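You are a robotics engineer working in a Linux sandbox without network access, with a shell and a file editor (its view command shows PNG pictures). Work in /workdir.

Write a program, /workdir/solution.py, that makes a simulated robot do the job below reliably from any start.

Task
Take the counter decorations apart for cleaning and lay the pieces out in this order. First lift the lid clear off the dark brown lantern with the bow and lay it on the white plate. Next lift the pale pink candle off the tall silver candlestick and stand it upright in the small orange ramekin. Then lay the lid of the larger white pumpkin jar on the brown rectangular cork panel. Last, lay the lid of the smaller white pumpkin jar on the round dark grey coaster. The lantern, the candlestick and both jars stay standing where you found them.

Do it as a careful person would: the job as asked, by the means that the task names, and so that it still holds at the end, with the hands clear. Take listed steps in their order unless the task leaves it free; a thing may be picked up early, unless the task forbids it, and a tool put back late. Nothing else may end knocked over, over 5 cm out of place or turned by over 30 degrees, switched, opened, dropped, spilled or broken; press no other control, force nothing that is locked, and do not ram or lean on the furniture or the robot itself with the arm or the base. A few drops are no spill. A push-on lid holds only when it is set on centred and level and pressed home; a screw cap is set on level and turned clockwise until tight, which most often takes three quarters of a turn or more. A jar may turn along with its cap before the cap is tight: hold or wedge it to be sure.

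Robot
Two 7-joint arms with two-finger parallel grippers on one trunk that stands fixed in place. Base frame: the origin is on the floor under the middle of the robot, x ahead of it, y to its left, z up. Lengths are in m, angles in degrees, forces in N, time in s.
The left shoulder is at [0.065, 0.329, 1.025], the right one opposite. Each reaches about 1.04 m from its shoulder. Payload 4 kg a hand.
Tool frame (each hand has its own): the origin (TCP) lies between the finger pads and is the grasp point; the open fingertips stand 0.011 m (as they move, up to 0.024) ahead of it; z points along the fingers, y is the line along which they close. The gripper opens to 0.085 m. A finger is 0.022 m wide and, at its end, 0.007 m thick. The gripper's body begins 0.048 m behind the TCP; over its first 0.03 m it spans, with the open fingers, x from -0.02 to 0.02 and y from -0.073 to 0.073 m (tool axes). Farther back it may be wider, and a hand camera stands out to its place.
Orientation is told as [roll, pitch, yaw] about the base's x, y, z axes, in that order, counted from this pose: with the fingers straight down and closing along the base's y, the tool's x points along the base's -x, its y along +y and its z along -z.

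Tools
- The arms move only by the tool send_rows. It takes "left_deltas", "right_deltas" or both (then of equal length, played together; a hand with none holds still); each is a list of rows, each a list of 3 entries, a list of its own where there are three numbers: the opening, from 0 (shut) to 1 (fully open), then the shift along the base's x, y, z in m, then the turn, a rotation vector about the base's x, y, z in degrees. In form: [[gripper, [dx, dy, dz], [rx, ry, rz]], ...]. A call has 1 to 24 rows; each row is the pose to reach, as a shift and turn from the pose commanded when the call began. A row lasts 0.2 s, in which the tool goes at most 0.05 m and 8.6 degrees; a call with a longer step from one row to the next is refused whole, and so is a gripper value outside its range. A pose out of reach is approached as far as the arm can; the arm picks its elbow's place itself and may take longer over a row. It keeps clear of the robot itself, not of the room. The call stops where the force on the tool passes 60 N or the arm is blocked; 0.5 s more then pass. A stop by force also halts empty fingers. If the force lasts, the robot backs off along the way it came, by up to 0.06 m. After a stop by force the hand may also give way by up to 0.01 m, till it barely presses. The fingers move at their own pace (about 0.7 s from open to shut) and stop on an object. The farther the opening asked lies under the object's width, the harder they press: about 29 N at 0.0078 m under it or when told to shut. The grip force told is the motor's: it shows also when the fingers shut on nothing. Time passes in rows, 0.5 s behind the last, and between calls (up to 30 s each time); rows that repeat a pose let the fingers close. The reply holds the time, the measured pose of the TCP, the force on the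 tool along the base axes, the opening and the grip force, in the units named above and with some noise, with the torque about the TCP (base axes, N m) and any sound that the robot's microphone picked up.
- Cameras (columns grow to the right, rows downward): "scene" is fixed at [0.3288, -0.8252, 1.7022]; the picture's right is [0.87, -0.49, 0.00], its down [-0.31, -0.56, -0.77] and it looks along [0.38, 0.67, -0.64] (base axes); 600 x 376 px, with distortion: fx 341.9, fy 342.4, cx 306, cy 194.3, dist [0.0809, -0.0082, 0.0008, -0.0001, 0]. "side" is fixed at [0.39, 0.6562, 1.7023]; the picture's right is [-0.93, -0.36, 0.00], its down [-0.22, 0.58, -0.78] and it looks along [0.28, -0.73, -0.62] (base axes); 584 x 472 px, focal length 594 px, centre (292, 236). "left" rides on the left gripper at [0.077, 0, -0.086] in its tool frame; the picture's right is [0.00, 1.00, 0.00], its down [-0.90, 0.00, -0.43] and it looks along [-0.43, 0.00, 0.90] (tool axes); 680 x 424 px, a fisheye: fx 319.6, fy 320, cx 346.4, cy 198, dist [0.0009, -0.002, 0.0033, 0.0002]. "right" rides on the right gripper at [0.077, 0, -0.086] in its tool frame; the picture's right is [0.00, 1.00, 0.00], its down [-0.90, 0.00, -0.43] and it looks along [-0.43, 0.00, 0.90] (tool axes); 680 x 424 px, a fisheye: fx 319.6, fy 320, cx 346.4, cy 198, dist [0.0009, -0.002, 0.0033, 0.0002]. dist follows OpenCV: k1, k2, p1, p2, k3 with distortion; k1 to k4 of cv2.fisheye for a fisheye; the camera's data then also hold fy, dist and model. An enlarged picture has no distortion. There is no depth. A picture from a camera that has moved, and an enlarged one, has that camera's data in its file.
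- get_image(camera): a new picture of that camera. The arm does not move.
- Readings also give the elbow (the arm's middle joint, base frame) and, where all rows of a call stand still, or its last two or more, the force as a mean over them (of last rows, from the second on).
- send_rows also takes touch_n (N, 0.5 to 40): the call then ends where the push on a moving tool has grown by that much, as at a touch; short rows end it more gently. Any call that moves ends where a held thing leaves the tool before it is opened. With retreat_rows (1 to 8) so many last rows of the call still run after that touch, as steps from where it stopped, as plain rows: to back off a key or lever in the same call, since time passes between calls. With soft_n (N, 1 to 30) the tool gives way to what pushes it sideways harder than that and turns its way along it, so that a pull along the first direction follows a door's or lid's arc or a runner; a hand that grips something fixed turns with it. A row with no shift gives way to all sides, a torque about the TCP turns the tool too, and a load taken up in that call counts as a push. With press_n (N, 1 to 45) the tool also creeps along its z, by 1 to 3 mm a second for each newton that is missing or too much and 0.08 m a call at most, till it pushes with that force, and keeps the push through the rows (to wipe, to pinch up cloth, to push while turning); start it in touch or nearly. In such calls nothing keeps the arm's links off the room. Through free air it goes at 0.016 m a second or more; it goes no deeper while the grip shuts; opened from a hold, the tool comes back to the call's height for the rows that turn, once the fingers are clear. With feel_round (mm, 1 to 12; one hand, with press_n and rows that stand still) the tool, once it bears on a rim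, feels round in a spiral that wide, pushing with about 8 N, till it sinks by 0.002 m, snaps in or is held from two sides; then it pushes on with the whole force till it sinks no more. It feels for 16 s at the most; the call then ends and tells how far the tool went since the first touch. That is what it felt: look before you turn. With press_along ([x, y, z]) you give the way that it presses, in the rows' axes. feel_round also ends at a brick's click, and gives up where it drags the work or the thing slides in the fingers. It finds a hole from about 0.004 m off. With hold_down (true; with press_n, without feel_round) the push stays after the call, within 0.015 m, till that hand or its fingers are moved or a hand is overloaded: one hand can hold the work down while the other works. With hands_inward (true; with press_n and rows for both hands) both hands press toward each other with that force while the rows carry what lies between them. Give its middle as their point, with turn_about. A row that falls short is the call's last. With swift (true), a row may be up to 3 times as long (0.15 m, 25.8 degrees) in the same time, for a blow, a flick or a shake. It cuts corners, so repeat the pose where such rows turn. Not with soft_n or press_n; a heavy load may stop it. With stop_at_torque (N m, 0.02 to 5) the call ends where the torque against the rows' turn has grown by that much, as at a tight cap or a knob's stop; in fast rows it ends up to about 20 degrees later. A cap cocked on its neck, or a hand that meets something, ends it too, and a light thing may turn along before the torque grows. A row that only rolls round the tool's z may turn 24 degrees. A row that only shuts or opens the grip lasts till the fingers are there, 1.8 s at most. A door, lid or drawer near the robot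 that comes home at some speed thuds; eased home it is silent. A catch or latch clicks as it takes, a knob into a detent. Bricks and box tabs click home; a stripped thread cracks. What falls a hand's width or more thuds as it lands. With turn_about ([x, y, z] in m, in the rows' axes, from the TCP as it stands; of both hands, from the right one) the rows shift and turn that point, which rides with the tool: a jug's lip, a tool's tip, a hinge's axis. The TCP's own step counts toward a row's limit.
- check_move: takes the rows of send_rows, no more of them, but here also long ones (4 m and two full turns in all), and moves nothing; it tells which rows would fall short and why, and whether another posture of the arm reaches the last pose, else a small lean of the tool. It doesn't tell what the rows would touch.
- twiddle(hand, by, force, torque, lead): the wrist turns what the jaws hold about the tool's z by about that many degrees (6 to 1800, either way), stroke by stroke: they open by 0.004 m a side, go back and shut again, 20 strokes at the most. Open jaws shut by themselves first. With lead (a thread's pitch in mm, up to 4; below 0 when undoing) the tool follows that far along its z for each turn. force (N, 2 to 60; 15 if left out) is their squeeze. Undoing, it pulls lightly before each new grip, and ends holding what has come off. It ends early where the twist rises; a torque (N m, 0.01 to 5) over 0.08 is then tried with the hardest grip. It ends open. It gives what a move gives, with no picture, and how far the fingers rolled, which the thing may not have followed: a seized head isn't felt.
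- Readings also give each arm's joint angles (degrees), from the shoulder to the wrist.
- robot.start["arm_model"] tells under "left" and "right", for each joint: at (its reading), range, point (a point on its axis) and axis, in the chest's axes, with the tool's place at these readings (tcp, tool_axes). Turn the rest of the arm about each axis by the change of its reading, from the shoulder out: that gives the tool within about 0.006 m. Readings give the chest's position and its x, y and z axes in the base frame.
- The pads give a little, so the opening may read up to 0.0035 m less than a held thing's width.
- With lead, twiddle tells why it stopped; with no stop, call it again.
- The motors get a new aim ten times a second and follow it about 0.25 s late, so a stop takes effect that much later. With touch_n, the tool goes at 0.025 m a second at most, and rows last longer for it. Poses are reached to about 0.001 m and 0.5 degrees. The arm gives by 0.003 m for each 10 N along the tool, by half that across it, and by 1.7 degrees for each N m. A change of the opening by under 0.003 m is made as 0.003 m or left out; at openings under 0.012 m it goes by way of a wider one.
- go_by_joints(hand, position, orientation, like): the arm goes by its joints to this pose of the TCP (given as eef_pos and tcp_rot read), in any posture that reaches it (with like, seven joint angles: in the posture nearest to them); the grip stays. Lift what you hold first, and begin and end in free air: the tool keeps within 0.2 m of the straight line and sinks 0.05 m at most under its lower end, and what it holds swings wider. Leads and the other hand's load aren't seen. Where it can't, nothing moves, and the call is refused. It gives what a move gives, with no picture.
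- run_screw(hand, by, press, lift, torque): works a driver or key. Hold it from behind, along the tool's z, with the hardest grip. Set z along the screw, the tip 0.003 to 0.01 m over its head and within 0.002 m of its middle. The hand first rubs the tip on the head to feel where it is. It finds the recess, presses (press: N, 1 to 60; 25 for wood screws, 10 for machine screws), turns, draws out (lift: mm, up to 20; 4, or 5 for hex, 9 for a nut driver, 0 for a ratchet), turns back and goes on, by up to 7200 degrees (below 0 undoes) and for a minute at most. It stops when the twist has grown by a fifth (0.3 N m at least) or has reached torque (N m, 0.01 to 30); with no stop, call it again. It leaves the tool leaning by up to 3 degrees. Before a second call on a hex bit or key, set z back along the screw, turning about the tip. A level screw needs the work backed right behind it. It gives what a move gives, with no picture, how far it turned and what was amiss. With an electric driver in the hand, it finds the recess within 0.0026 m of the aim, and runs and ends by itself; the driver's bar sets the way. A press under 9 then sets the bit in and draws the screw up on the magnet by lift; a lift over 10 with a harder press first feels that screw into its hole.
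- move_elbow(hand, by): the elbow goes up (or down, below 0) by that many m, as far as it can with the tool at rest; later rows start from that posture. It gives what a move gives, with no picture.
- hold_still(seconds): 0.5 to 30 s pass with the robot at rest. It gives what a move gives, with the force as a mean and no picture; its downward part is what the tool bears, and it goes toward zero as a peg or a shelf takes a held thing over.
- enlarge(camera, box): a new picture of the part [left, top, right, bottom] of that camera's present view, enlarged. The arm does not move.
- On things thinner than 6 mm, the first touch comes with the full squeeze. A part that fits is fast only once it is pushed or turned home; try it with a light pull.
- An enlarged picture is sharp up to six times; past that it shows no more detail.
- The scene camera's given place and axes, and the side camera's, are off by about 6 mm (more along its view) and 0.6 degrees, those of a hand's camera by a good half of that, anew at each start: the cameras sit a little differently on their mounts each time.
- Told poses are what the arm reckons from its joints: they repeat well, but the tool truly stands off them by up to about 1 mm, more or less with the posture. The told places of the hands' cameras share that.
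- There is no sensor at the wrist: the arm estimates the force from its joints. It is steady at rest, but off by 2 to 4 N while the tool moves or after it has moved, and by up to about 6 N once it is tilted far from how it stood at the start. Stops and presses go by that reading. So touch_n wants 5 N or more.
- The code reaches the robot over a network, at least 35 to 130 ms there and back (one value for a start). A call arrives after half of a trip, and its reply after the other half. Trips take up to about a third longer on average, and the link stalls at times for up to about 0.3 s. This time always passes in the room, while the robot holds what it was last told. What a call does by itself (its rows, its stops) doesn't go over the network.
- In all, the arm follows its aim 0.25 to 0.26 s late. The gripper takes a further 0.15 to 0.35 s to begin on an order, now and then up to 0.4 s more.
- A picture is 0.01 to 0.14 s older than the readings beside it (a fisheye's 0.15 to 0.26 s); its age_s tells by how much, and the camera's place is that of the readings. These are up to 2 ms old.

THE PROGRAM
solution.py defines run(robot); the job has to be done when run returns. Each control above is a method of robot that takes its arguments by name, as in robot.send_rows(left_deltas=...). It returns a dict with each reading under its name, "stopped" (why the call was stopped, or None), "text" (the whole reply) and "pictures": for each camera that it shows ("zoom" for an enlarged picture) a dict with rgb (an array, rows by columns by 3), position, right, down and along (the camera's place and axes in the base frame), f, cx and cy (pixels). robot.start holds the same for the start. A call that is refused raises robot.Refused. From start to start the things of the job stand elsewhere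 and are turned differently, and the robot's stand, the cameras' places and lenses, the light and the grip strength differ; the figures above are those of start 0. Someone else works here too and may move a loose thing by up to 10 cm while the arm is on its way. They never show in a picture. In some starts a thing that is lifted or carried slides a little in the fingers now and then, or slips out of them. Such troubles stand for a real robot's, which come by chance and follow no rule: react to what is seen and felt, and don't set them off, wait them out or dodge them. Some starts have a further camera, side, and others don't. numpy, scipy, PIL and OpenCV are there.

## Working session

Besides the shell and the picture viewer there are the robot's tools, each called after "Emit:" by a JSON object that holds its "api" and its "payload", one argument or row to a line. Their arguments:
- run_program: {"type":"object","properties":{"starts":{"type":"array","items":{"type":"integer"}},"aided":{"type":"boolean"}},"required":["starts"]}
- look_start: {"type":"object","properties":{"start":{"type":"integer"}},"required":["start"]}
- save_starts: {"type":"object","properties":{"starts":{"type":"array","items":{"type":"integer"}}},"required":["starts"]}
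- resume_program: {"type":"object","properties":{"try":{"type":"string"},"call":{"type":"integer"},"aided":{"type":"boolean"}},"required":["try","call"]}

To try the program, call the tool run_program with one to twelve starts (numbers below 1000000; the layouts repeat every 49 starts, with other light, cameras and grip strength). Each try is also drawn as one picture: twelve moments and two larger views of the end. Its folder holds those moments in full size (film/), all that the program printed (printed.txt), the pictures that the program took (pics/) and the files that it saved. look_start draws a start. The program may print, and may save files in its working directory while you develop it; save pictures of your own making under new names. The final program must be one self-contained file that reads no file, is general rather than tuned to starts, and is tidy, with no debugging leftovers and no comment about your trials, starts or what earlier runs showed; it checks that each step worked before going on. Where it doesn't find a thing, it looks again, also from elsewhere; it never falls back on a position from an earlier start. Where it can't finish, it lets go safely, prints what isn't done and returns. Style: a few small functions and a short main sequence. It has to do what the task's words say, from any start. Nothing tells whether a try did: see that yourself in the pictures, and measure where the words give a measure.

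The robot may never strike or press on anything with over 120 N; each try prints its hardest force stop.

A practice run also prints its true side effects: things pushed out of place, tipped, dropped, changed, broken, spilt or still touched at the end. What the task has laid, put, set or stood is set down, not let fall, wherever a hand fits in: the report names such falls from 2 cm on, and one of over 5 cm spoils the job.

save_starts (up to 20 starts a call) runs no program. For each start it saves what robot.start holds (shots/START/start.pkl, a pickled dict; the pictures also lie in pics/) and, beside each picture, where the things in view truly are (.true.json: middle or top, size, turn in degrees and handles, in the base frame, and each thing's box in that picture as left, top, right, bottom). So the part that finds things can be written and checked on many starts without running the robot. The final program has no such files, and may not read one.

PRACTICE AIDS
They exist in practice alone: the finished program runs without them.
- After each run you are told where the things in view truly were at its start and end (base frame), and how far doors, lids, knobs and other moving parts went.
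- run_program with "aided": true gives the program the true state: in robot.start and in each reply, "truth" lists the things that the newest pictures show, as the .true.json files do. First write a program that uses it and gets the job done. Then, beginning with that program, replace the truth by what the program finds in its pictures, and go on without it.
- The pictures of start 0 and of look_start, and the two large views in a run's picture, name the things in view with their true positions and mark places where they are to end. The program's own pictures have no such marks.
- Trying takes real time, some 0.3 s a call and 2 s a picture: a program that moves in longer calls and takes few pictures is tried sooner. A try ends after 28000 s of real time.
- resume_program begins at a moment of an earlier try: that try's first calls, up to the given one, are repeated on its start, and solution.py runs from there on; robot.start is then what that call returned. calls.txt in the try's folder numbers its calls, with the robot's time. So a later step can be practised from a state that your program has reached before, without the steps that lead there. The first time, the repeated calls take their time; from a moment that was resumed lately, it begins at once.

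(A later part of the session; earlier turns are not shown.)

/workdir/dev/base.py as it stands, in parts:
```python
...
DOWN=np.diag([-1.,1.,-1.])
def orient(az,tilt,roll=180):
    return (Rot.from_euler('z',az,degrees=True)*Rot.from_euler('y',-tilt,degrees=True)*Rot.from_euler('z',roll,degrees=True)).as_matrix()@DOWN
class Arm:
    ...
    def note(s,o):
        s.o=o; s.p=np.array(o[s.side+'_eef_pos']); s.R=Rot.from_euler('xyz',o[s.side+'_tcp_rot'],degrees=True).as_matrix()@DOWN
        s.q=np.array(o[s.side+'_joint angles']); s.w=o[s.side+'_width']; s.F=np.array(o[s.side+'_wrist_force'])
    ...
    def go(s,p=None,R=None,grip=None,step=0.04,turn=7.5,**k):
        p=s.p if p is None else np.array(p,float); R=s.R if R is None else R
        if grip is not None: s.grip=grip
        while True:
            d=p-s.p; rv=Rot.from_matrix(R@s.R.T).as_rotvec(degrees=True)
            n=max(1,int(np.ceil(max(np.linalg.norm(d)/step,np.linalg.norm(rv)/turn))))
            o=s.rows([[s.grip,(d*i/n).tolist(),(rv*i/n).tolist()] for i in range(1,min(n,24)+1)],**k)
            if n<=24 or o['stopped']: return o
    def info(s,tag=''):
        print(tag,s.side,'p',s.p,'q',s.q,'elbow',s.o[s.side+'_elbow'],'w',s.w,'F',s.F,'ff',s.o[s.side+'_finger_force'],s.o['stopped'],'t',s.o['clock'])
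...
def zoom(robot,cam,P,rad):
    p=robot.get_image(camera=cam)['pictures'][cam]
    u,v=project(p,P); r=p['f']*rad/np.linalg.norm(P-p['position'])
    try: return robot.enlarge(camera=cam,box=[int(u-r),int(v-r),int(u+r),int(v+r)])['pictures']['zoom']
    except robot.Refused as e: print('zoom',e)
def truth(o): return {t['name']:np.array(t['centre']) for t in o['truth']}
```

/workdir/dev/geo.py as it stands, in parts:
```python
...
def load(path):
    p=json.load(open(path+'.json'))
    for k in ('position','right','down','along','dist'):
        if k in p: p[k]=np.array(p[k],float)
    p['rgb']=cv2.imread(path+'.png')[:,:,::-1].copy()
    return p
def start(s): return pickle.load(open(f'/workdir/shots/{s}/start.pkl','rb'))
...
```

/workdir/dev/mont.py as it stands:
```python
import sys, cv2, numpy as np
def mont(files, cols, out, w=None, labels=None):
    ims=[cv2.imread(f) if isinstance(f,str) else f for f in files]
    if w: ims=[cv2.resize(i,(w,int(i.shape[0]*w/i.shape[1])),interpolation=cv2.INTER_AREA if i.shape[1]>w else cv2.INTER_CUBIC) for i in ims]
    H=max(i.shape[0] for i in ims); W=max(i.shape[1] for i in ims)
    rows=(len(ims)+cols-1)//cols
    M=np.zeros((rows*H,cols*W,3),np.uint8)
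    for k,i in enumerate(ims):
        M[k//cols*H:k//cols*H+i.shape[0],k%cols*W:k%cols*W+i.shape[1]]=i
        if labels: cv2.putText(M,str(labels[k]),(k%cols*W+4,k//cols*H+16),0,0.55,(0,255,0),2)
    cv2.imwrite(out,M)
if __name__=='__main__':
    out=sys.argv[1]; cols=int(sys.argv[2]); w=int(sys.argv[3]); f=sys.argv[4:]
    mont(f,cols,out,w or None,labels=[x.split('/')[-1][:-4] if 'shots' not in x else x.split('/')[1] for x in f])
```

```bash
cd /workdir; cut -c1-420 runs/004_start2/printed.txt; ls runs/004_start2/pics | grep png | tr '\n' ' '; cat runs/004_start2/calls.txt | cut -c1-150 | head -8
```

```text
 left p [0.3729 0.3363 1.1292] q [-130.   -49.2  -51.5   90.4  -42.2  117.6 -175.1] elbow [0.2611, 0.078, 1.296] w 0.0851 F [-0.1 -0.4 -0.8] ff 0.1 None t 2.6
 left p [0.3728 0.3364 1.1285] q [-130.   -49.3  -51.5   90.5  -42.3  117.6 -175.4] elbow [0.261, 0.0779, 1.2953] w 0.0851 F [-0.2 -0.4  0.5] ff 0.0 None t 3.4
 right p [ 0.3728 -0.336   1.129 ] q [-109.5   -4.8  -99.6   90.    -4.4   89.   -80. ] elbow [0.0621, -0.2869, 1.4439] w 0.0851 F [-1.1 -1.9  0.2] ff 0.1 None t 6.4
 right p [ 0.3729 -0.3355  1.1288] q [-117.1   -3.7 -108.3   89.9   -3.4   89.2    8.5] elbow [0.0631, -0.2939, 1.444] w 0.0851 F [ 0.1 -0.9 -0.1] ff 0.1 None t 9.4
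clock: 9.4
left_eef_pos: [0.3728, 0.3364, 1.1285]
left_tcp_rot: [-0.1, -0.2, 63.2]
left_wrist_force: [-0.6, 0.3, -0.4]
left_wrist_torque: [-0.06, 0.08, 0.12]
left_width: 0.0851
left_finger_force: 0.2
left_joint angles: [-130.0, -49.3, -51.5, 90.5, -42.3, 117.6, -175.4]
left_elbow: [0.2609, 0.0779, 1.296]
right_eef_pos: [0.3729, -0.3355, 1.1288]
right_tcp_rot: [0.0, -0.3, 179.8]
right_wrist_force: [0.1, -0.9, -0.1]
right_wrist_torque: [0.12, 0.11, -0.07]
right_width: 0.0851
right_finger_force: 0.1
right_joint angles: [-117.1, -3.7, -108.3, 89.9, -3.4, 89.2, 8.5]
right_elbow: [0.0631, -0.2939, 1.444]
right joints allow a turn about the tool's z of: [240.0, -160.0]
chest position: [0.0, -0.0, 1.0249]
chest axes: [[1.0, 0.0, 0.0], [0.0, 1.0, 0.0], [0.0, 0.0, 1.0]] []
 left p [0.372  0.3373 1.1286] q [-130.1  -49.2  -51.5   90.6  -42.2  117.5 -175.3] elbow [0.2609, 0.0791, 1.2961] w 0.0851 F [-0.3 -0.5 -0.3] ff 0.1 None t 10.1
 right p [ 0.4499 -0.3352  1.2709] q [-119.8   20.9 -142.6   90.2   27.3   69.   -21.7] elbow [-0.0271, -0.4491, 1.4189] w 0.0851 F [ 0.7  0.5 -0.7] ff 0.1 None t 12.0
 left p [0.3721 0.3371 1.1274] q [-130.3  -49.1  -51.5   91.   -42.4  117.6 -175.5] elbow [0.262, 0.0801, 1.2961] w 0.0851 F [ 0.1  0.  -0.5] ff 0.1 None t 12.8
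zoom -99 is not a number from 0 to 680
zoom 477 is not a number from 0 to 424
 right p [ 0.6808 -0.1806  1.1488] q [-140.5  -19.  -157.   117.1  152.3   35.5 -167.4] elbow [0.1561, -0.2278, 1.422] w 0.0851 F [-0.1 -0.3  1.1] ff 0.1 None t 17.0
{'stopped': None, 'text': 'right hand would fall short: row 2 (row 2: joint 7 at its end (1 is at the shoulder); short by 0.235 m and 0.0 degrees; no clear posture reaches the last pose from here)', 'right hand would fall short': 'row 2 (row 2: joint 7 at its end (1 is at the shoulder); short by 0.235 m and 0.0 degrees; no clear posture reaches the last pose from here)', 'truth': [{'name': 'lantern lid', 'centre': [0
000_left.png 000_right.png 000_scene.png 000_side.png 007_left.png 010_right.png 012_left.png 013_left.png 016_right.png 017_zoom.png 018_right.png 019_zoom.png 020_side.png 021_zoom.png 022_scene.png 023_zoom.png 1 2.6 s send_rows
2 3.4 s send_rows
3 6.4 s send_rows
4 9.4 s send_rows
5 10.1 s send_rows
6 10.2 s get_image
7 12.0 s send_rows
8 12.0 s get_image
```

```bash
cd /workdir; python3 - <<'E'
import sys; sys.path.insert(0,'dev')
from geo import *
for s in range(36):
    st=start(s); print(s, np.round(st['left_joint angles']).astype(int), np.round(st['left_elbow'],2), np.round(st['right_joint angles']).astype(int),np.round(st['right_elbow'],2), st['left_tcp_rot'][2],st['right_tcp_rot'][2])
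E
python3 dev/mont.py dev/m1.png 3 0 runs/004_start2/pics/{010_right,016_right,017_zoom,019_zoom,021_zoom,023_zoom}.png
```

```text
0 [101 -24  72  93  23  95 151] [0.1  0.49 1.41] [ -70   25 -102   90   25   95  150] [ 0.11 -0.5   1.41] 0.1 0.0
1 [101 -24  72  93  23  94 151] [0.1  0.49 1.41] [ -70   25 -102   90   25   95  150] [ 0.11 -0.5   1.41] 0.0 0.0
2 [-107  -15  -83   90  -14   92 -157] [0.08 0.22 1.43] [-110  -22  -76   90  -22   95 -147] [ 0.1  -0.17  1.41] 0.0 0.1
3 [101 -24  72  93  23  95 151] [0.1  0.49 1.41] [ -70   25 -102   90   25   95  150] [ 0.11 -0.5   1.41] 0.0 0.1
4 [101 -24  72  93  23  94 151] [0.1  0.49 1.41] [ -70   25 -102   90   25   95  150] [ 0.11 -0.5   1.41] 0.0 0.0
5 [-107  -15  -83   90  -15   92 -157] [0.08 0.22 1.43] [-110  -22  -76   90  -22   95 -148] [ 0.11 -0.17  1.41] 0.1 0.1
6 [101 -24  72  93  23  94 151] [0.1  0.49 1.41] [ -70   25 -102   90   25   95  150] [ 0.11 -0.5   1.41] 0.0 -0.1
7 [-107  -15  -83   90  -15   92 -157] [0.08 0.22 1.43] [-110  -22  -76   90  -22   95 -148] [ 0.11 -0.17  1.41] 0.1 0.1
8 [-107  -15  -83   90  -14   92 -157] [0.08 0.22 1.43] [-110  -22  -76   90  -22   95 -148] [ 0.11 -0.17  1.41] 0.2 0.1
9 [-107  -15  -83   90  -15   92 -157] [0.08 0.22 1.43] [-110  -22  -76   90  -22   95 -148] [ 0.11 -0.17  1.41] 0.0 0.0
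10 [101 -24  72  93  23  94 151] [0.1  0.49 1.41] [ -70   25 -102   90   25   95  150] [ 0.11 -0.5   1.41] 0.0 -0.1
11 [101 -24  72  93  23  94 151] [0.1  0.49 1.41] [ -70   25 -102   90   25   95  150] [ 0.11 -0.5   1.41] 0.0 -0.1
12 [-107  -15  -83   90  -14   92 -157] [0.08 0.22 1.43] [-110  -22  -76   90  -22   95 -148] [ 0.11 -0.17  1.41] 0.0 0.1
13 [-107  -15  -83   90  -15   92 -157] [0.08 0.22 1.43] [-110  -22  -76   90  -22   95 -148] [ 0.11 -0.17  1.41] 0.0 0.0
14 [101 -24  72  93  23  95 151] [0.1  0.49 1.41] [ -70   25 -102   90   25   95  150] [ 0.11 -0.5   1.41] 0.0 0.0
15 [101 -24  72  93  23  94 151] [0.1  0.49 1.41] [ -70   25 -102   90   25   95  150] [ 0.11 -0.5   1.41] 0.3 0.0
16 [101 -24  72  93  23  94 151] [0.1  0.49 1.41] [ -70   25 -102   90   25   95  150] [ 0.11 -0.5   1.41] 0.0 -0.2
17 [101 -24  72  93  23  94 151] [0.1  0.49 1.41] [ -70   25 -102   90   25   95  150] [ 0.11 -0.5   1.41] 0.1 0.0
18 [101 -24  72  93  23  94 151] [0.1  0.49 1.41] [ -70   25 -102   90   25   95  150] [ 0.11 -0.5   1.41] 0.1 0.0
19 [101 -24  72  93  23  94 151] [0.1  0.49 1.41] [ -70   25 -102   90   25   95  150] [ 0.11 -0.5   1.41] 0.1 0.0
20 [101 -24  72  93  23  94 151] [0.1  0.49 1.41] [ -70   25 -102   90   25   95  150] [ 0.11 -0.5   1.41] 0.0 -0.1
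21 [101 -24  72  93  23  95 152] [0.1  0.49 1.41] [ -70   25 -102   90   25   95  150] [ 0.11 -0.5   1.41] 0.1 0.1
22 [101 -24  72  93  23  94 151] [0.1  0.49 1.41] [ -70   25 -102   90   25   95  150] [ 0.11 -0.5   1.41] 0.0 0.0
23 [101 -24  72  93  23  95 151] [0.1  0.49 1.41] [ -70   25 -102   90   25   95  150] [ 0.11 -0.5   1.41] 0.0 0.0
24 [-107  -15  -83   90  -15   92 -157] [0.08 0.22 1.43] [-110  -22  -76   90  -22   95 -148] [ 0.11 -0.17  1.41] 0.1 0.1
25 [101 -24  72  93  23  94 151] [0.1  0.49 1.41] [ -70   25 -102   90   25   95  150] [ 0.11 -0.5   1.41] 0.0 0.0
26 [101 -24  72  93  23  94 151] [0.1  0.49 1.41] [ -70   25 -102   90   25   95  150] [ 0.11 -0.5   1.41] 0.0 0.2
27 [-107  -15  -83   90  -14   92 -157] [0.08 0.22 1.43] [-110  -22  -76   90  -22   95 -148] [ 0.11 -0.17  1.41] 0.1 0.0
28 [-107  -15  -83   90  -15   92 -157] [0.08 0.22 1.43] [-110  -22  -76   90  -21   95 -148] [ 0.1  -0.17  1.41] 0.0 0.1
29 [101 -24  72  93  23  94 151] [0.1  0.49 1.41] [ -70   25 -102   90   25   95  150] [ 0.11 -0.5   1.41] 0.0 0.0
30 [101 -24  72  93  23  94 151] [0.1  0.49 1.41] [ -70   25 -102   90   25   95  150] [ 0.11 -0.5   1.41] -0.1 0.0
31 [-107  -15  -83   90  -15   92 -157] [0.08 0.22 1.43] [-110  -22  -76   90  -22   95 -148] [ 0.11 -0.17  1.41] 0.0 0.0
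32 [101 -24  72  93  23  94 151] [0.1  0.49 1.41] [ -70   25 -102   90   25   95  150] [ 0.11 -0.5   1.41] 0.0 0.0
33 [101 -24  72  93  23  94 151] [0.1  0.49 1.41] [ -70   25 -102   90   25   95  150] [ 0.11 -0.5   1.41] 0.0 0.0
34 [101 -24  72  93  23  94 151] [0.1  0.49 1.41] [ -70   25 -102   90   25   95  150] [ 0.11 -0.5   1.41] 0.1 0.2
35 [101 -24  72  93  23  94 151] [0.1  0.49 1.41] [ -70   25 -102   90   25   95  150] [ 0.11 -0.5   1.41] 0.1 0.0
```

View /workdir/dev/m1.png

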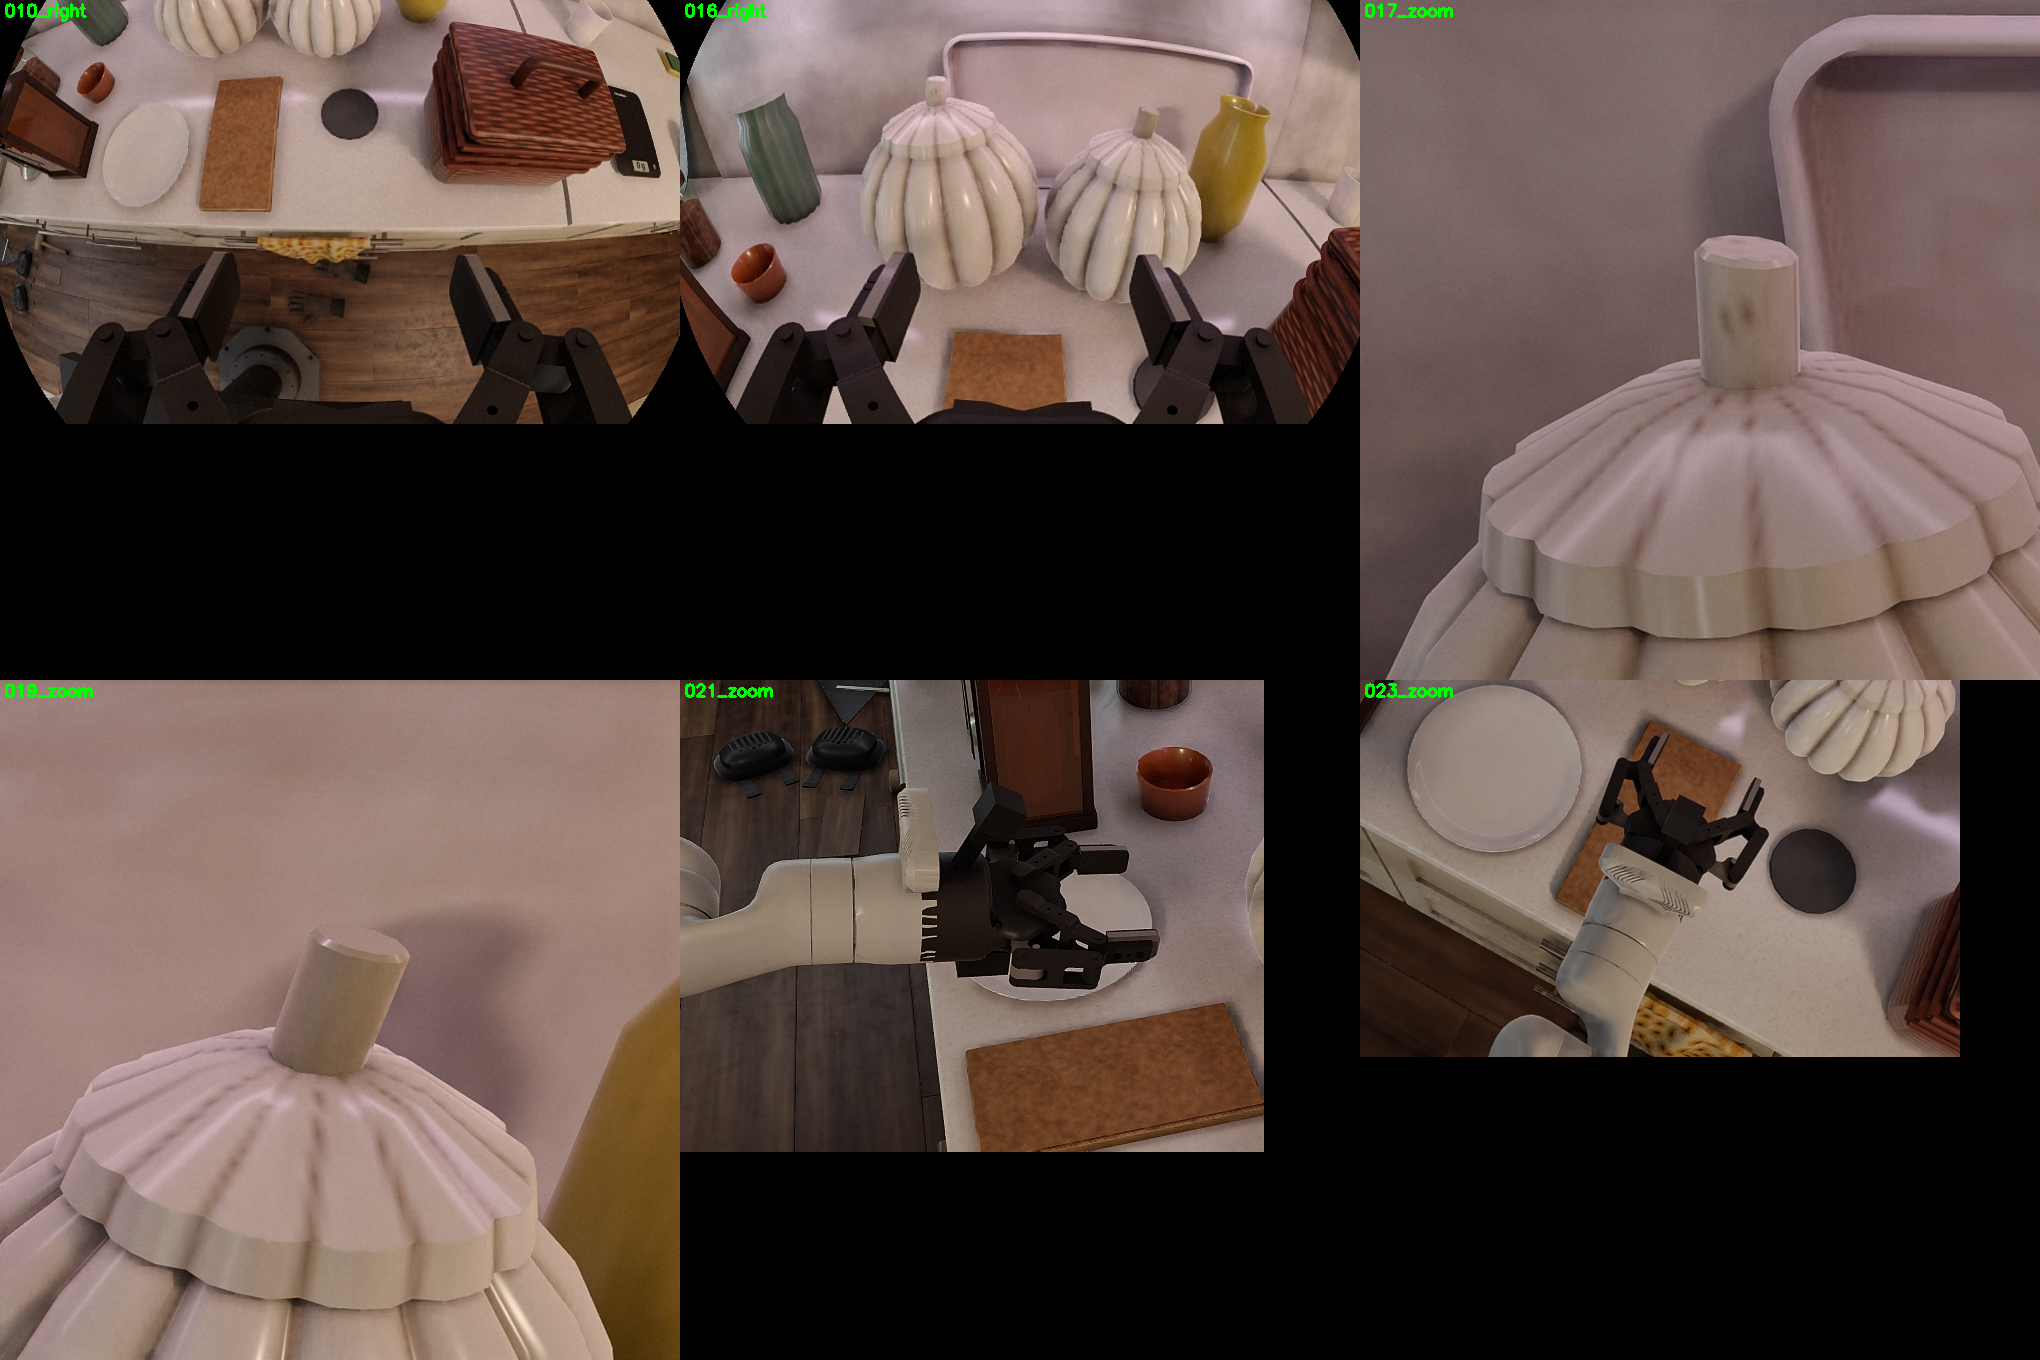

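```bash
cd /workdir; cat > dev/kin.py <<'E'
class Kin:
    def __init__(s,start,side):
        m=start['arm_model'][side]; C=np.array(start['chest axes']).T; o=np.array(start['chest position'])
        s.at=np.radians(m['at']); s.lim=np.radians(m['range']); s.pt=np.array(m['point'])@C.T+o
        s.ax=np.array(m['axis'])@C.T; s.ax/=np.linalg.norm(s.ax,axis=1)[:,None]
        s.tcp=C@m['tcp']+o; s.R=C@np.array(m['tool_axes']).T
    def fk(s,q):
        "q: (n,7) radians -> points (n,7,3), axes (n,7,3), tcp (n,3), R (n,3,3)"
        q=np.atleast_2d(q); n=len(q); R=np.tile(np.eye(3),(n,1,1)); t=np.zeros((n,3)); P=[];A=[]
        for j in range(7):
            p=R@s.pt[j]+t; P.append(p); A.append(R@s.ax[j])
            R=R@Rot.from_rotvec(np.outer(q[:,j]-s.at[j],s.ax[j])).as_matrix(); t=p-R@s.pt[j]
        return np.stack(P,1),np.stack(A,1),R@s.tcp+t,R@s.R
    def ik(s,q,p,R,it=30):
        q=np.atleast_2d(q).copy()
        for _ in range(it):
            P,A,t,Q=s.fk(q)
            e=np.c_[p-t,0.3*Rot.from_matrix(R@Q.transpose(0,2,1)).as_rotvec()]
            J=np.concatenate([np.cross(A,t[:,None]-P),0.3*A],2).transpose(0,2,1)
            d=(J.transpose(0,2,1)@np.linalg.solve(J@J.transpose(0,2,1)+1e-4*np.eye(6),e[...,None]))[...,0]
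            d/=np.maximum(1,np.abs(d).max(1,keepdims=True)/0.4)
            q=np.clip(q+d,s.lim[:,0],s.lim[:,1])
        return q,np.linalg.norm(e,axis=1)
E
cat > dev/t1.py <<'E'
import sys; sys.path.insert(0,'dev')
exec(open('dev/base.py').read()); exec(open('dev/kin.py').read())
import geo
np.set_printoptions(precision=3,suppress=True,linewidth=160)
st=geo.start(2); k=Kin(st,'right')
for q,p in (([-140.5,-19.,-157.,117.1,152.3,35.5,-167.4],[0.6808,-0.1806,1.1488]),([-119.8,20.9,-142.6,90.2,27.3,69.,-21.7],[0.4499,-0.3352,1.2709])):
    P,A,t,R=k.fk(np.radians(q)); print(t-p, P[0,3],R[0].T[2])
rng=np.random.default_rng(0)
for side,p,R in (('left',[0.45,0.33,1.27],orient(0,50)),('right',[0.45,-0.33,1.27],orient(0,50))):
    k=Kin(st,side); q,e=k.ik(rng.uniform(k.lim[:,0],k.lim[:,1],(200,7)),np.array(p),R,60)
    q=q[e<1e-4]; P=k.fk(q)[0]; m=np.minimum(q-k.lim[:,0],k.lim[:,1]-q).min(1)
    ok=(m>0.5)&(P[:,3,2]>1.25); o=np.argsort(P[ok,3,1])
    for a,b in zip(np.degrees(q[ok][o]).round(),P[ok][o]): print(side,a,b[3])
E
python3 dev/t1.py
```

```text
[[-0.     0.001  0.   ]] [ 0.156 -0.228  1.422] [ 0.985  0.005 -0.171]
[[-0.  0. -0.]] [-0.027 -0.449  1.419] [ 0.64  -0.001 -0.768]
left [-92. -37. -30. 101. -61.  83.  55.] [0.062 0.076 1.361]
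left [-90. -36. -30. 101. -60.  81.  55.] [0.055 0.08  1.363]
left [-83. -34. -30. 101. -56.  76.  51.] [0.027 0.096 1.373]
left [-75. -31. -29. 101. -51.  70.  47.] [-0.003  0.118  1.383]
left [ -71.  -30.  -28.  101.  132.  -68. -135.] [-0.014  0.128  1.387]
left [ -67.  -29.  -27.  101.  134.  -66. -138.] [-0.025  0.14   1.391]
left [ -61.  -28.  -26.  101.  138.  -63. -141.] [-0.04   0.158  1.396]
left [-59. -27. -25. 101. -40.  62.  38.] [-0.046  0.166  1.398]
left [-45. -25. -21. 102. -31.  57.  29.] [-0.07   0.207  1.406]
left [-42. -24. -19. 102. -29.  56.  27.] [-0.074  0.217  1.407]
left [-38. -24. -18. 102. -26.  54.  25.] [-0.079  0.229  1.409]
left [-23. -22. -11. 102. -16.  52.  15.] [-0.091  0.271  1.413]
left [-22. -22. -10. 102. -15.  51.  14.] [-0.092  0.276  1.414]
left [-19. -22.  -9. 102. -14.  51.  13.] [-0.093  0.282  1.414]
left [-17. -22.  -8. 102. -12.  51.  11.] [-0.094  0.29   1.414]
left [-17. -22.  -8. 102. -12.  51.  11.] [-0.094  0.29   1.414]
left [-15. -22.  -7. 102. -10.  51.  10.] [-0.095  0.294  1.415]
left [-14. -22.  -7. 102. -10.  50.  10.] [-0.095  0.296  1.415]
left [-12. -22.  -6. 102.  -9.  50.   8.] [-0.095  0.302  1.415]
left [ -0. -22.   0. 102.  -0.  50.   0.] [-0.097  0.335  1.415]
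left [  5. -22.   3. 102.   4.  50.  -3.] [-0.096  0.35   1.415]
left [ 34. -24.  16. 102.  24.  54. -22.] [-0.078  0.432  1.409]
left [ 35. -24.  17. 102.  24.  54. -22.] [-0.078  0.432  1.409]
left [ 42. -26.  20. 103.  30.  56. -27.] [-0.068  0.455  1.406]
left [ 51. -27.  23. 103.  35.  58. -32.] [-0.055  0.479  1.401]
left [ 51. -27.  23. 103.  35.  58. -33.] [-0.055  0.48   1.401]
left [ 56. -28.  24. 103.  39.  61. -36.] [-0.044  0.496  1.397]
left [  65.  -30.   27.  103. -135.  -65.  139.] [-0.022  0.523  1.39 ]
left [ 66. -30.  27. 103.  45.  65. -42.] [-0.021  0.524  1.389]
left [ 74. -33.  29. 103.  51.  70. -46.] [0.003 0.547 1.381]
left [ 76. -33.  29. 103.  52.  71. -47.] [0.01  0.552 1.379]
left [ -97.   34. -146.  101. -124.  -72.  132.] [0.016 0.557 1.377]
left [ 78. -34.  29. 103.  53.  72. -48.] [0.017 0.558 1.376]
left [ 79. -34.  29. 103.  54.  73. -49.] [0.02  0.56  1.375]
left [  79.  -34.   29.  103. -126.  -73.  131.] [0.022 0.561 1.374]
left [ 86. -36.  30. 103.  58.  78. -53.] [0.049 0.578 1.365]
left [  90.  -38.   30.  103. -119.  -82.  125.] [0.067 0.586 1.359]
left [ -82.   39. -146.  101.   65.   83.  -56.] [0.078 0.59  1.355]
left [ 95. -40.  30. 103.  63.  86. -57.] [0.09  0.594 1.351]
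right [ -78.   40. -146.  101. -113.  -87.  122.] [ 0.098 -0.597  1.349]
right [ 94. -39.  30. 103.  63.  85. -56.] [ 0.085 -0.593  1.353]
right [  93.  -39.   30.  103. -118.  -83.  124.] [ 0.078 -0.59   1.355]
right [ -87.   37. -145.  101. -118.  -79.  127.] [ 0.055 -0.58   1.363]
right [ -88.   37. -145.  101.   61.   78.  -53.] [ 0.05  -0.578  1.365]
right [ 80. -34.  29. 103.  54.  74. -49.] [ 0.023 -0.562  1.374]
right [ 76. -33.  29. 103.  52.  71. -47.] [ 0.011 -0.553  1.378]
right [-102.   32. -146.  101. -128.  -68.  135.] [-0.004 -0.541  1.384]
right [-103.   32. -146.  101.   52.   68.  -45.] [-0.006 -0.539  1.384]
right [ 64. -30.  27. 103.  44.  64. -41.] [-0.025 -0.52   1.391]
right [ 59. -29.  25. 103.  41.  62. -38.] [-0.037 -0.505  1.395]
right [  59.  -29.   25.  103. -139.  -62.  142.] [-0.039 -0.503  1.395]
right [ 58. -29.  25. 103.  40.  61. -37.] [-0.04  -0.502  1.396]
right [  58.  -29.   25.  103. -140.  -61.  143.] [-0.041 -0.501  1.396]
right [ 50. -27.  23. 103.  35.  58. -32.] [-0.056 -0.479  1.401]
right [ 48. -27.  22. 103.  34.  57. -31.] [-0.06  -0.472  1.403]
right [ 45. -26.  21. 103.  31.  56. -29.] [-0.065 -0.463  1.404]
right [ 35. -24.  17. 102.  24.  54. -22.] [-0.078 -0.432  1.409]
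right [ 33. -24.  16. 102.  23.  53. -21.] [-0.08  -0.427  1.41 ]
right [ 25. -23.  12. 102.  17.  52. -16.] [-0.087 -0.405  1.412]
right [ 15. -22.   7. 102.  10.  50.  -9.] [-0.093 -0.375  1.414]
right [ 12. -22.   6. 102.   8.  50.  -7.] [-0.094 -0.367  1.415]
right [  9. -22.   5. 102.   6.  50.  -6.] [-0.095 -0.361  1.415]
right [ -2. -22.  -1. 102.  -2.  50.   2.] [-0.097 -0.329  1.415]
right [ -7. -22.  -3. 102.  -5.  50.   5.] [-0.096 -0.315  1.415]
right [-22. -22. -11. 102. -16.  51.  15.] [-0.091 -0.273  1.413]
right [-27. -23. -13. 102. -18.  52.  18.] [-0.089 -0.262  1.413]
right [-28. -23. -13. 102. -20.  52.  19.] [-0.087 -0.257  1.412]
right [-33. -23. -16. 102. -23.  53.  22.] [-0.083 -0.242  1.411]
right [-45. -25. -21. 102. -31.  57.  29.] [-0.07  -0.208  1.406]
right [ -55.  -26.  -24.  101.  143.  -60. -145.] [-0.055 -0.179  1.401]
right [-60. -27. -25. 101. -41.  62.  38.] [-0.044 -0.163  1.397]
right [-61. -28. -26. 101. -41.  63.  39.] [-0.042 -0.161  1.397]
right [-65. -29. -27. 101. -44.  65.  41.] [-0.032 -0.148  1.393]
right [-73. -31. -28. 101. -49.  69.  46.] [-0.01  -0.125  1.386]
right [ -90.  -36.  -30.  101.  120.  -81. -126.] [ 0.053 -0.08   1.364]
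right [-98. -39. -30. 101. -64.  88.  58.] [ 0.093 -0.065  1.35 ]
```

```bash
cd /workdir; cat >> dev/base.py <<'E'
def rpy(R): return Rot.from_matrix(R@DOWN).as_euler('xyz',degrees=True).tolist()
def joints(arm,p,R,like):
    o=arm.r.go_by_joints(hand=arm.side,position=list(map(float,p)),orientation=rpy(R),like=list(map(float,like))); arm.note(o); return o
E
cat > dev/e1.py <<'E'
def run(robot):
    T=truth(robot.start); L=T['lantern lid']
    a=Arm(robot,'left'); b=Arm(robot,'right')
    o=joints(a,[0.42,0.33,1.27],orient(0,50),[-45,-25,-21,102,-31,57,29]); a.info(); print(o['text'][-300:])
    o=joints(b,[0.42,-0.33,1.27],orient(0,50),[45,-26,21,103,31,56,-29]); b.info(); print(o['text'][-300:])
    robot.get_image(camera='left'); robot.get_image(camera='right')
    # hand seen from the side
    b.go([0.42,-0.05,1.22],orient(90,75)); b.info()
    a.go([0.5,0.3,1.25],orient(0,90)); a.info()
    zoom(robot,'right',a.p-[0.15,0,0],0.2)
    zoom(robot,'right',a.p-[0.03,0,0],0.08)
    a.go([0.45,0.3,1.25],grip=0.45); a.go(); a.info()
    zoom(robot,'right',a.p-[0.0,0,0],0.04)
    a.go(R=orient(0,90,90)); a.info()
    zoom(robot,'right',a.p-[0.15,0,0],0.2)
    zoom(robot,'right',a.p-[0.03,0,0],0.08)
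    a.go([0.42,0.4,1.27],orient(0,60)); a.info()
    # knob from the side, level
    b.go([0.55,0.02,1.12],orient(55,90)); b.info()
    zoom(robot,'right',L+[0,0,0.01],0.07)
    zoom(robot,'right',L+[0,0,0.017],0.03)
    zoom(robot,'right',T['mauve cone candle'],0.07)
    b.go([0.62,-0.02,1.25],orient(30,100)); b.info()
    robot.get_image(camera='right')
    b.go([0.70,0.0,1.2],orient(40,70)); b.info()
    robot.get_image(camera='right')
E
cat dev/base.py dev/e1.py > solution.py
```

```text
(no output)
```

Emit:
{"api": "run_program", "payload": {
  "starts": [2],
  "aided": true
}}

```text
start 2: the program ran to its end; ended at 42 s after 31 calls; force stops 0; side effects: none; picture: runs/005_start2/film.png
truly, at the start (base frame, m): lantern lid middle [0.67, 0.25, 1.154], turned -90.0 degrees; side plate middle [0.65, 0.03, 0.925], turned -90.0 degrees; mauve cone candle middle [0.67, 0.42, 1.265], turned -90.0 degrees; orange ramekin middle [0.826, 0.223, 0.938], turned 163.0 degrees; large pumpkin jar lid middle [0.93, -0.08, 1.131], turned -90.0 degrees; blistered cork panel middle [0.67, -0.16, 0.922], turned 0.0 degrees; small pumpkin jar lid middle [0.9, -0.295, 1.111], turned -90.0 degrees; slate coaster middle [0.717, -0.339, 0.918], turned -73.0 degrees; brown candle lantern middle [0.662, 0.25, 1.057], turned -90.0 degrees; silver candlestick middle [0.67, 0.42, 1.065], turned -90.0 degrees; sewing basket lid middle [0.679, -0.59, 1.094], turned to -0.0 degrees (shut 0.0, open 100.0); wicker sewing basket middle [0.68, -0.59, 0.997], turned -90.0 degrees
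truly, at the end (base frame, m): lantern lid middle [0.67, 0.25, 1.154], turned -90.0 degrees; side plate middle [0.65, 0.03, 0.925], turned -90.0 degrees; mauve cone candle middle [0.67, 0.42, 1.265], turned -90.0 degrees; orange ramekin middle [0.826, 0.223, 0.938], turned 163.0 degrees; large pumpkin jar lid middle [0.93, -0.08, 1.131], turned -90.0 degrees; blistered cork panel middle [0.67, -0.16, 0.922], turned 0.0 degrees; small pumpkin jar lid middle [0.9, -0.295, 1.111], turned -90.0 degrees; slate coaster middle [0.717, -0.339, 0.918], turned -73.0 degrees; large pumpkin jar middle [0.93, -0.08, 1.007], turned -90.0 degrees; brown candle lantern middle [0.662, 0.25, 1.057], turned -90.0 degrees; silver candlestick middle [0.67, 0.42, 1.065], turned -90.0 degrees; small pumpkin jar middle [0.9, -0.295, 0.998], turned -90.0 degrees
truly, parts that move: sewing basket lid turns from 0 (shut) to 100 (open) degrees: -0 at the start, -0 to -0 on the way, -0 at the end
 left p [0.4203 0.3298 1.2705] q [-43.7 -28.4 -15.8 103.3 -32.2  60.1  31.6] elbow [-0.0899, 0.195, 1.394] w 0.0851 F [ 0.4 -1.4  0.2] ff 0.1 None t 10.2
.4, 0.5]
right_wrist_torque: [0.05, 0.03, -0.05]
right_width: 0.0851
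right_finger_force: 0.1
right_joint angles: [-109.7, -21.9, -76.2, 90.0, -21.5, 95.2, -147.4]
right_elbow: [0.105, -0.1731, 1.4131]
chest position: [0.0, -0.0, 1.0249]
chest axes: [[1.0, 0.0, 0.0], [0.0, 1.0, 0.0], [0.0, 0.0, 1.0]]
 right p [ 0.42   -0.3299  1.2697] q [ 43.3 -29.3  16.2 104.2  32.   59.8 -30.7] elbow [-0.085, -0.4741, 1.393] w 0.0851 F [ 0.3  0.3 -0.2] ff 0.0 None t 17.8
 0.3, -0.2]
right_wrist_torque: [-0.24, 0.04, -0.02]
right_width: 0.0851
right_finger_force: 0.0
right_joint angles: [43.3, -29.3, 16.2, 104.2, 32.0, 59.8, -30.7]
right_elbow: [-0.085, -0.4741, 1.393]
chest position: [0.0, -0.0, 1.0249]
chest axes: [[1.0, 0.0, 0.0], [0.0, 1.0, 0.0], [0.0, 0.0, 1.0]]
 right p [ 0.4198 -0.0499  1.2205] q [130.9 -69.6  58.  106.6  28.6  42.2  28.9] elbow [0.3232, -0.6211, 1.1761] w 0.0851 F [-2.2  0.3 -0.7] ff 0.1 None t 21.1
 left p [0.4995 0.2993 1.2501] q [ 46.7 -20.4  22.3 142.1 -38.6 -43.7  38.5] elbow [-0.0349, 0.4391, 1.42] w 0.0851 F [ 0.6 -0.4  0. ] ff 0.1 None t 24.1
zoom -125 is not a number from 0 to 424
zoom -36 is not a number from 0 to 424
 left p [0.4504 0.3014 1.2494] q [ -7.9 -28.1 -12.8 144.8  -8.2 -26.8   1.3] elbow [-0.138, 0.3079, 1.395] w 0.038 F [ 0.4 -0.1  0.1] ff 0.0 None t 28.0
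zoom -5 is not a number from 0 to 424
 left p [0.45   0.3009 1.2498] q [-40.8 -33.6 -23.8 144.8  38.1 -34.4  43.6] elbow [-0.1221, 0.181, 1.3742] w 0.038 F [ 0.7 -0.2 -1.1] ff 0.0 None t 31.2
zoom -117 is not a number from 0 to 424
zoom -36 is not a number from 0 to 424
 left p [0.4205 0.3995 1.2698] q [ 15.3 -33.1  19.  113.3   6.6  38.3   4.1] elbow [-0.1591, 0.3959, 1.3779] w 0.038 F [ 0.2 -0.4  0.8] ff 0.1 None t 34.7
 right p [0.5503 0.0198 1.1192] q [146.4 -55.6 102.4 129.   17.7 -41.8  41.9] elbow [0.3531, -0.5089, 1.2679] w 0.0851 F [-1.8  0.7  0.4] ff 0.0 None t 36.8
zoom -27 is not a number from 0 to 424
 right p [ 0.6196 -0.0198  1.2498] q [153.  -37.3 103.2 122.   -8.3 -59.9  42.8] elbow [0.289, -0.432, 1.363] w 0.0851 F [-1.  -1.   1.1] ff 0.1 None t 39.4
 right p [ 7.0070e-01 -4.0000e-04  1.2002e+00] q [161.5 -27.4 127.7  92.2 -29.6   2.1  52.9] elbow [0.2439, -0.3751, 1.4011] w 0.0851 F [0.6 0.6 0.4] ff 0.1 None t 41.9
```

```bash
cd /workdir; ls runs/005_start2/pics | grep png | tr '\n' ' '; python3 dev/mont.py dev/m1.png 3 0 $(ls runs/005_start2/pics/*.png | grep -v 000_ | tail -n +1 | awk 'NR!=4 && NR!=6 && NR!=7 && NR!=9 && NR!=11 && NR!=13'| head -12)
```

```text
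000_left.png 000_right.png 000_scene.png 000_side.png 005_left.png 006_right.png 010_right.png 011_right.png 014_right.png 017_right.png 018_right.png 022_right.png 023_zoom.png 024_right.png 025_zoom.png 026_right.png 028_right.png 031_right.png 
```

View /workdir/dev/m1.png

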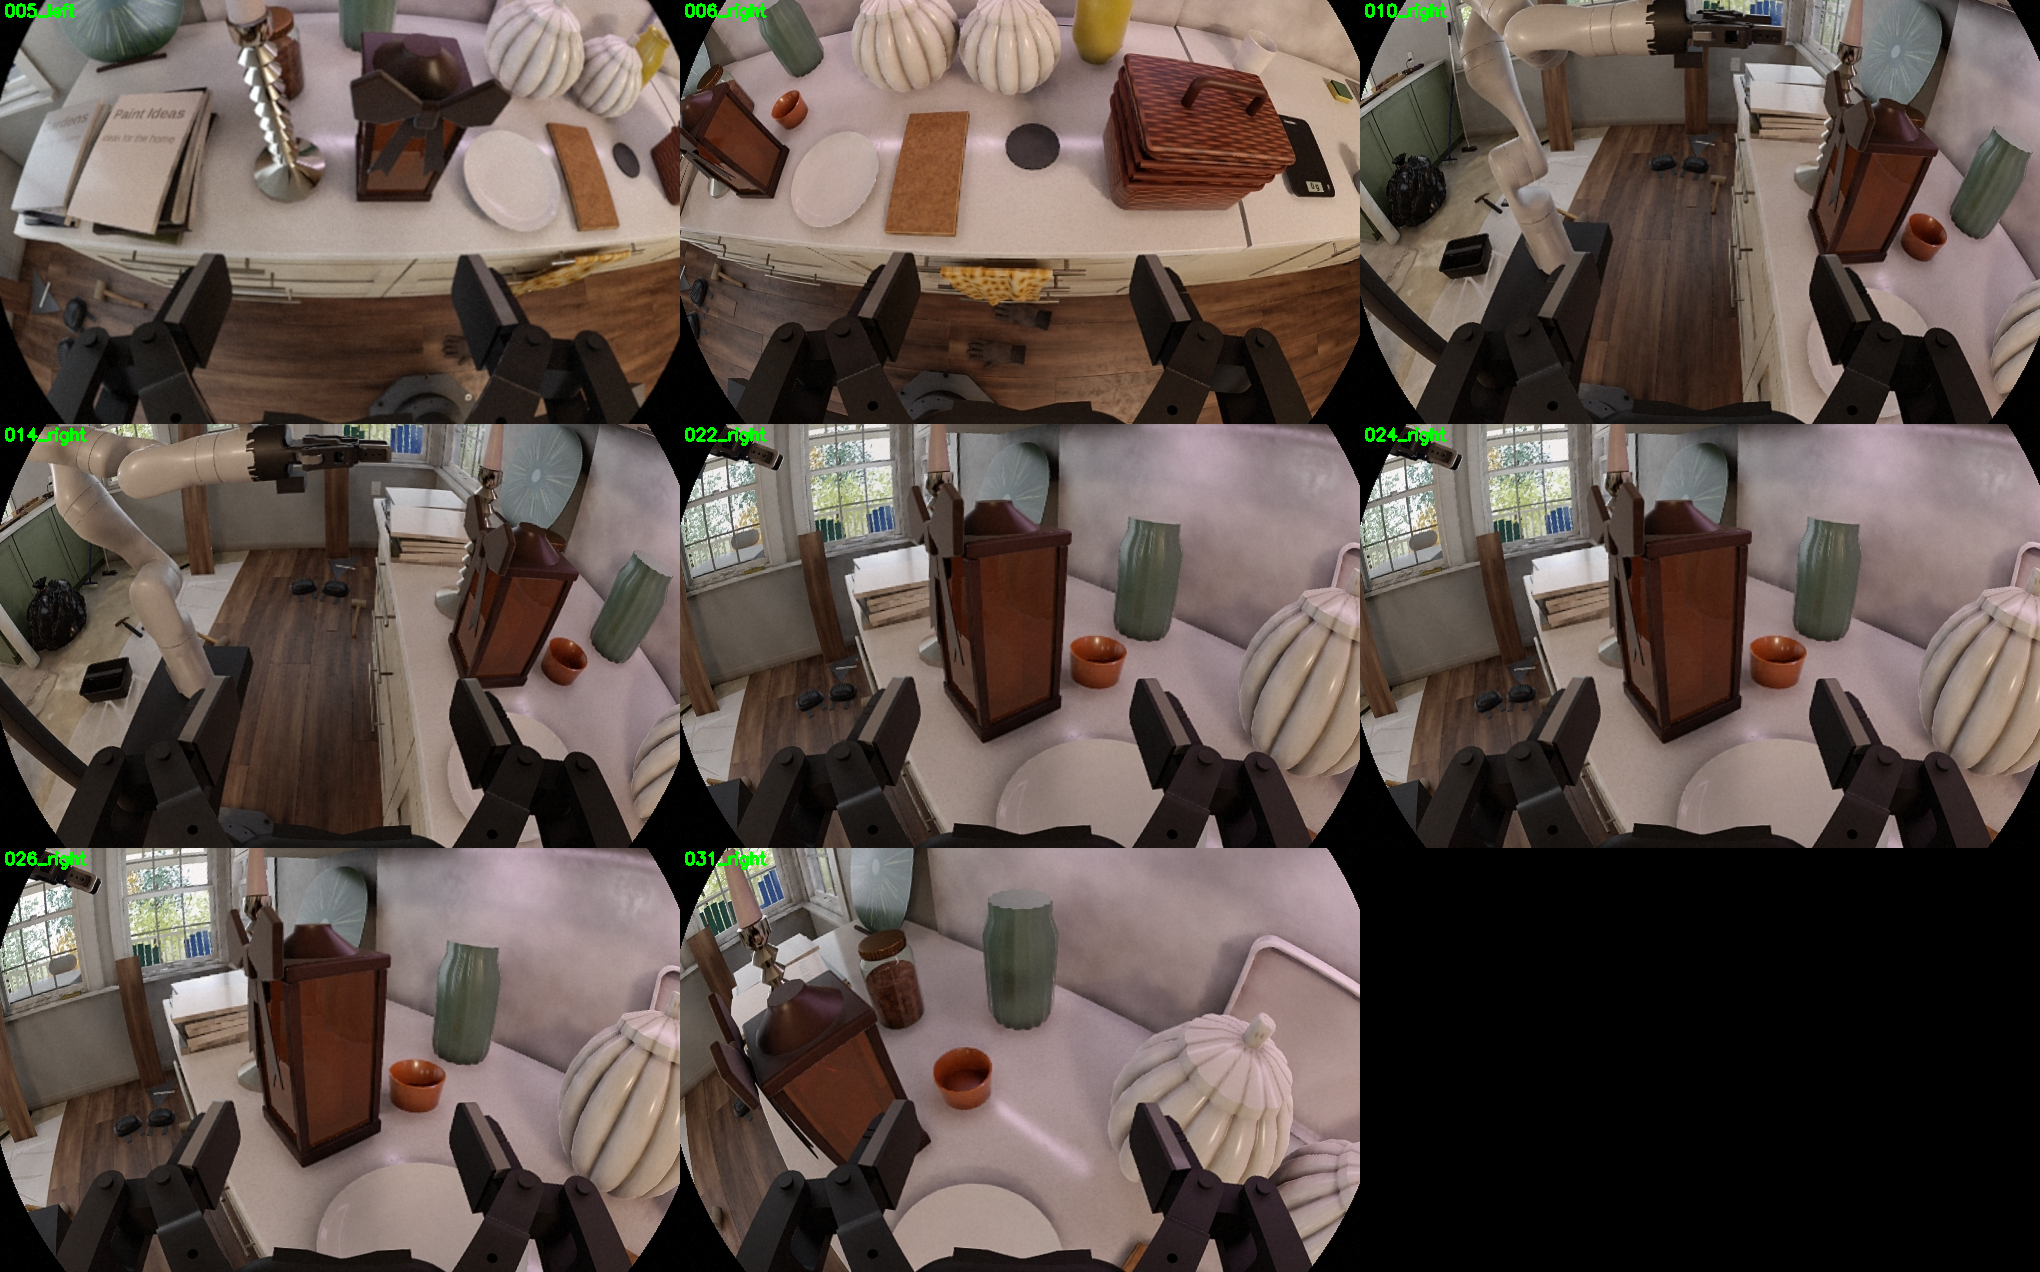

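```bash
cd /workdir; python3 - <<'E'
import sys; sys.path.insert(0,'dev')
from geo import *; from mont import mont
ims=[]
for n in ('023_zoom','025_zoom'):
    p=load('runs/005_start2/pics/'+n); print({k:v for k,v in p.items() if k!='rgb'})
    im=(255*(p['rgb'][:,:,::-1]/255.)**0.6).astype(np.uint8).copy()
    ims.append(im)
mont(ims,2,'dev/m1.png')
E
```

```text
{'position': array([ 0.5002, -0.0507,  1.1962]), 'right': array([ 8.168e-01, -5.771e-01, -3.000e-04]), 'down': array([-0.2462, -0.3481, -0.9045]), 'along': array([ 0.5219,  0.7388, -0.4264]), 'f': 1408.0, 'cx': 509.7, 'cy': 888.7, 'age_s': 0.234}
{'position': array([ 0.5   , -0.0506,  1.1964]), 'right': array([ 8.168e-01, -5.770e-01, -5.000e-04]), 'down': array([-0.2465, -0.3484, -0.9043]), 'along': array([ 0.5217,  0.7387, -0.4268]), 'f': 2536.7, 'cx': 627.2, 'cy': 1332.7, 'age_s': 0.25}
```

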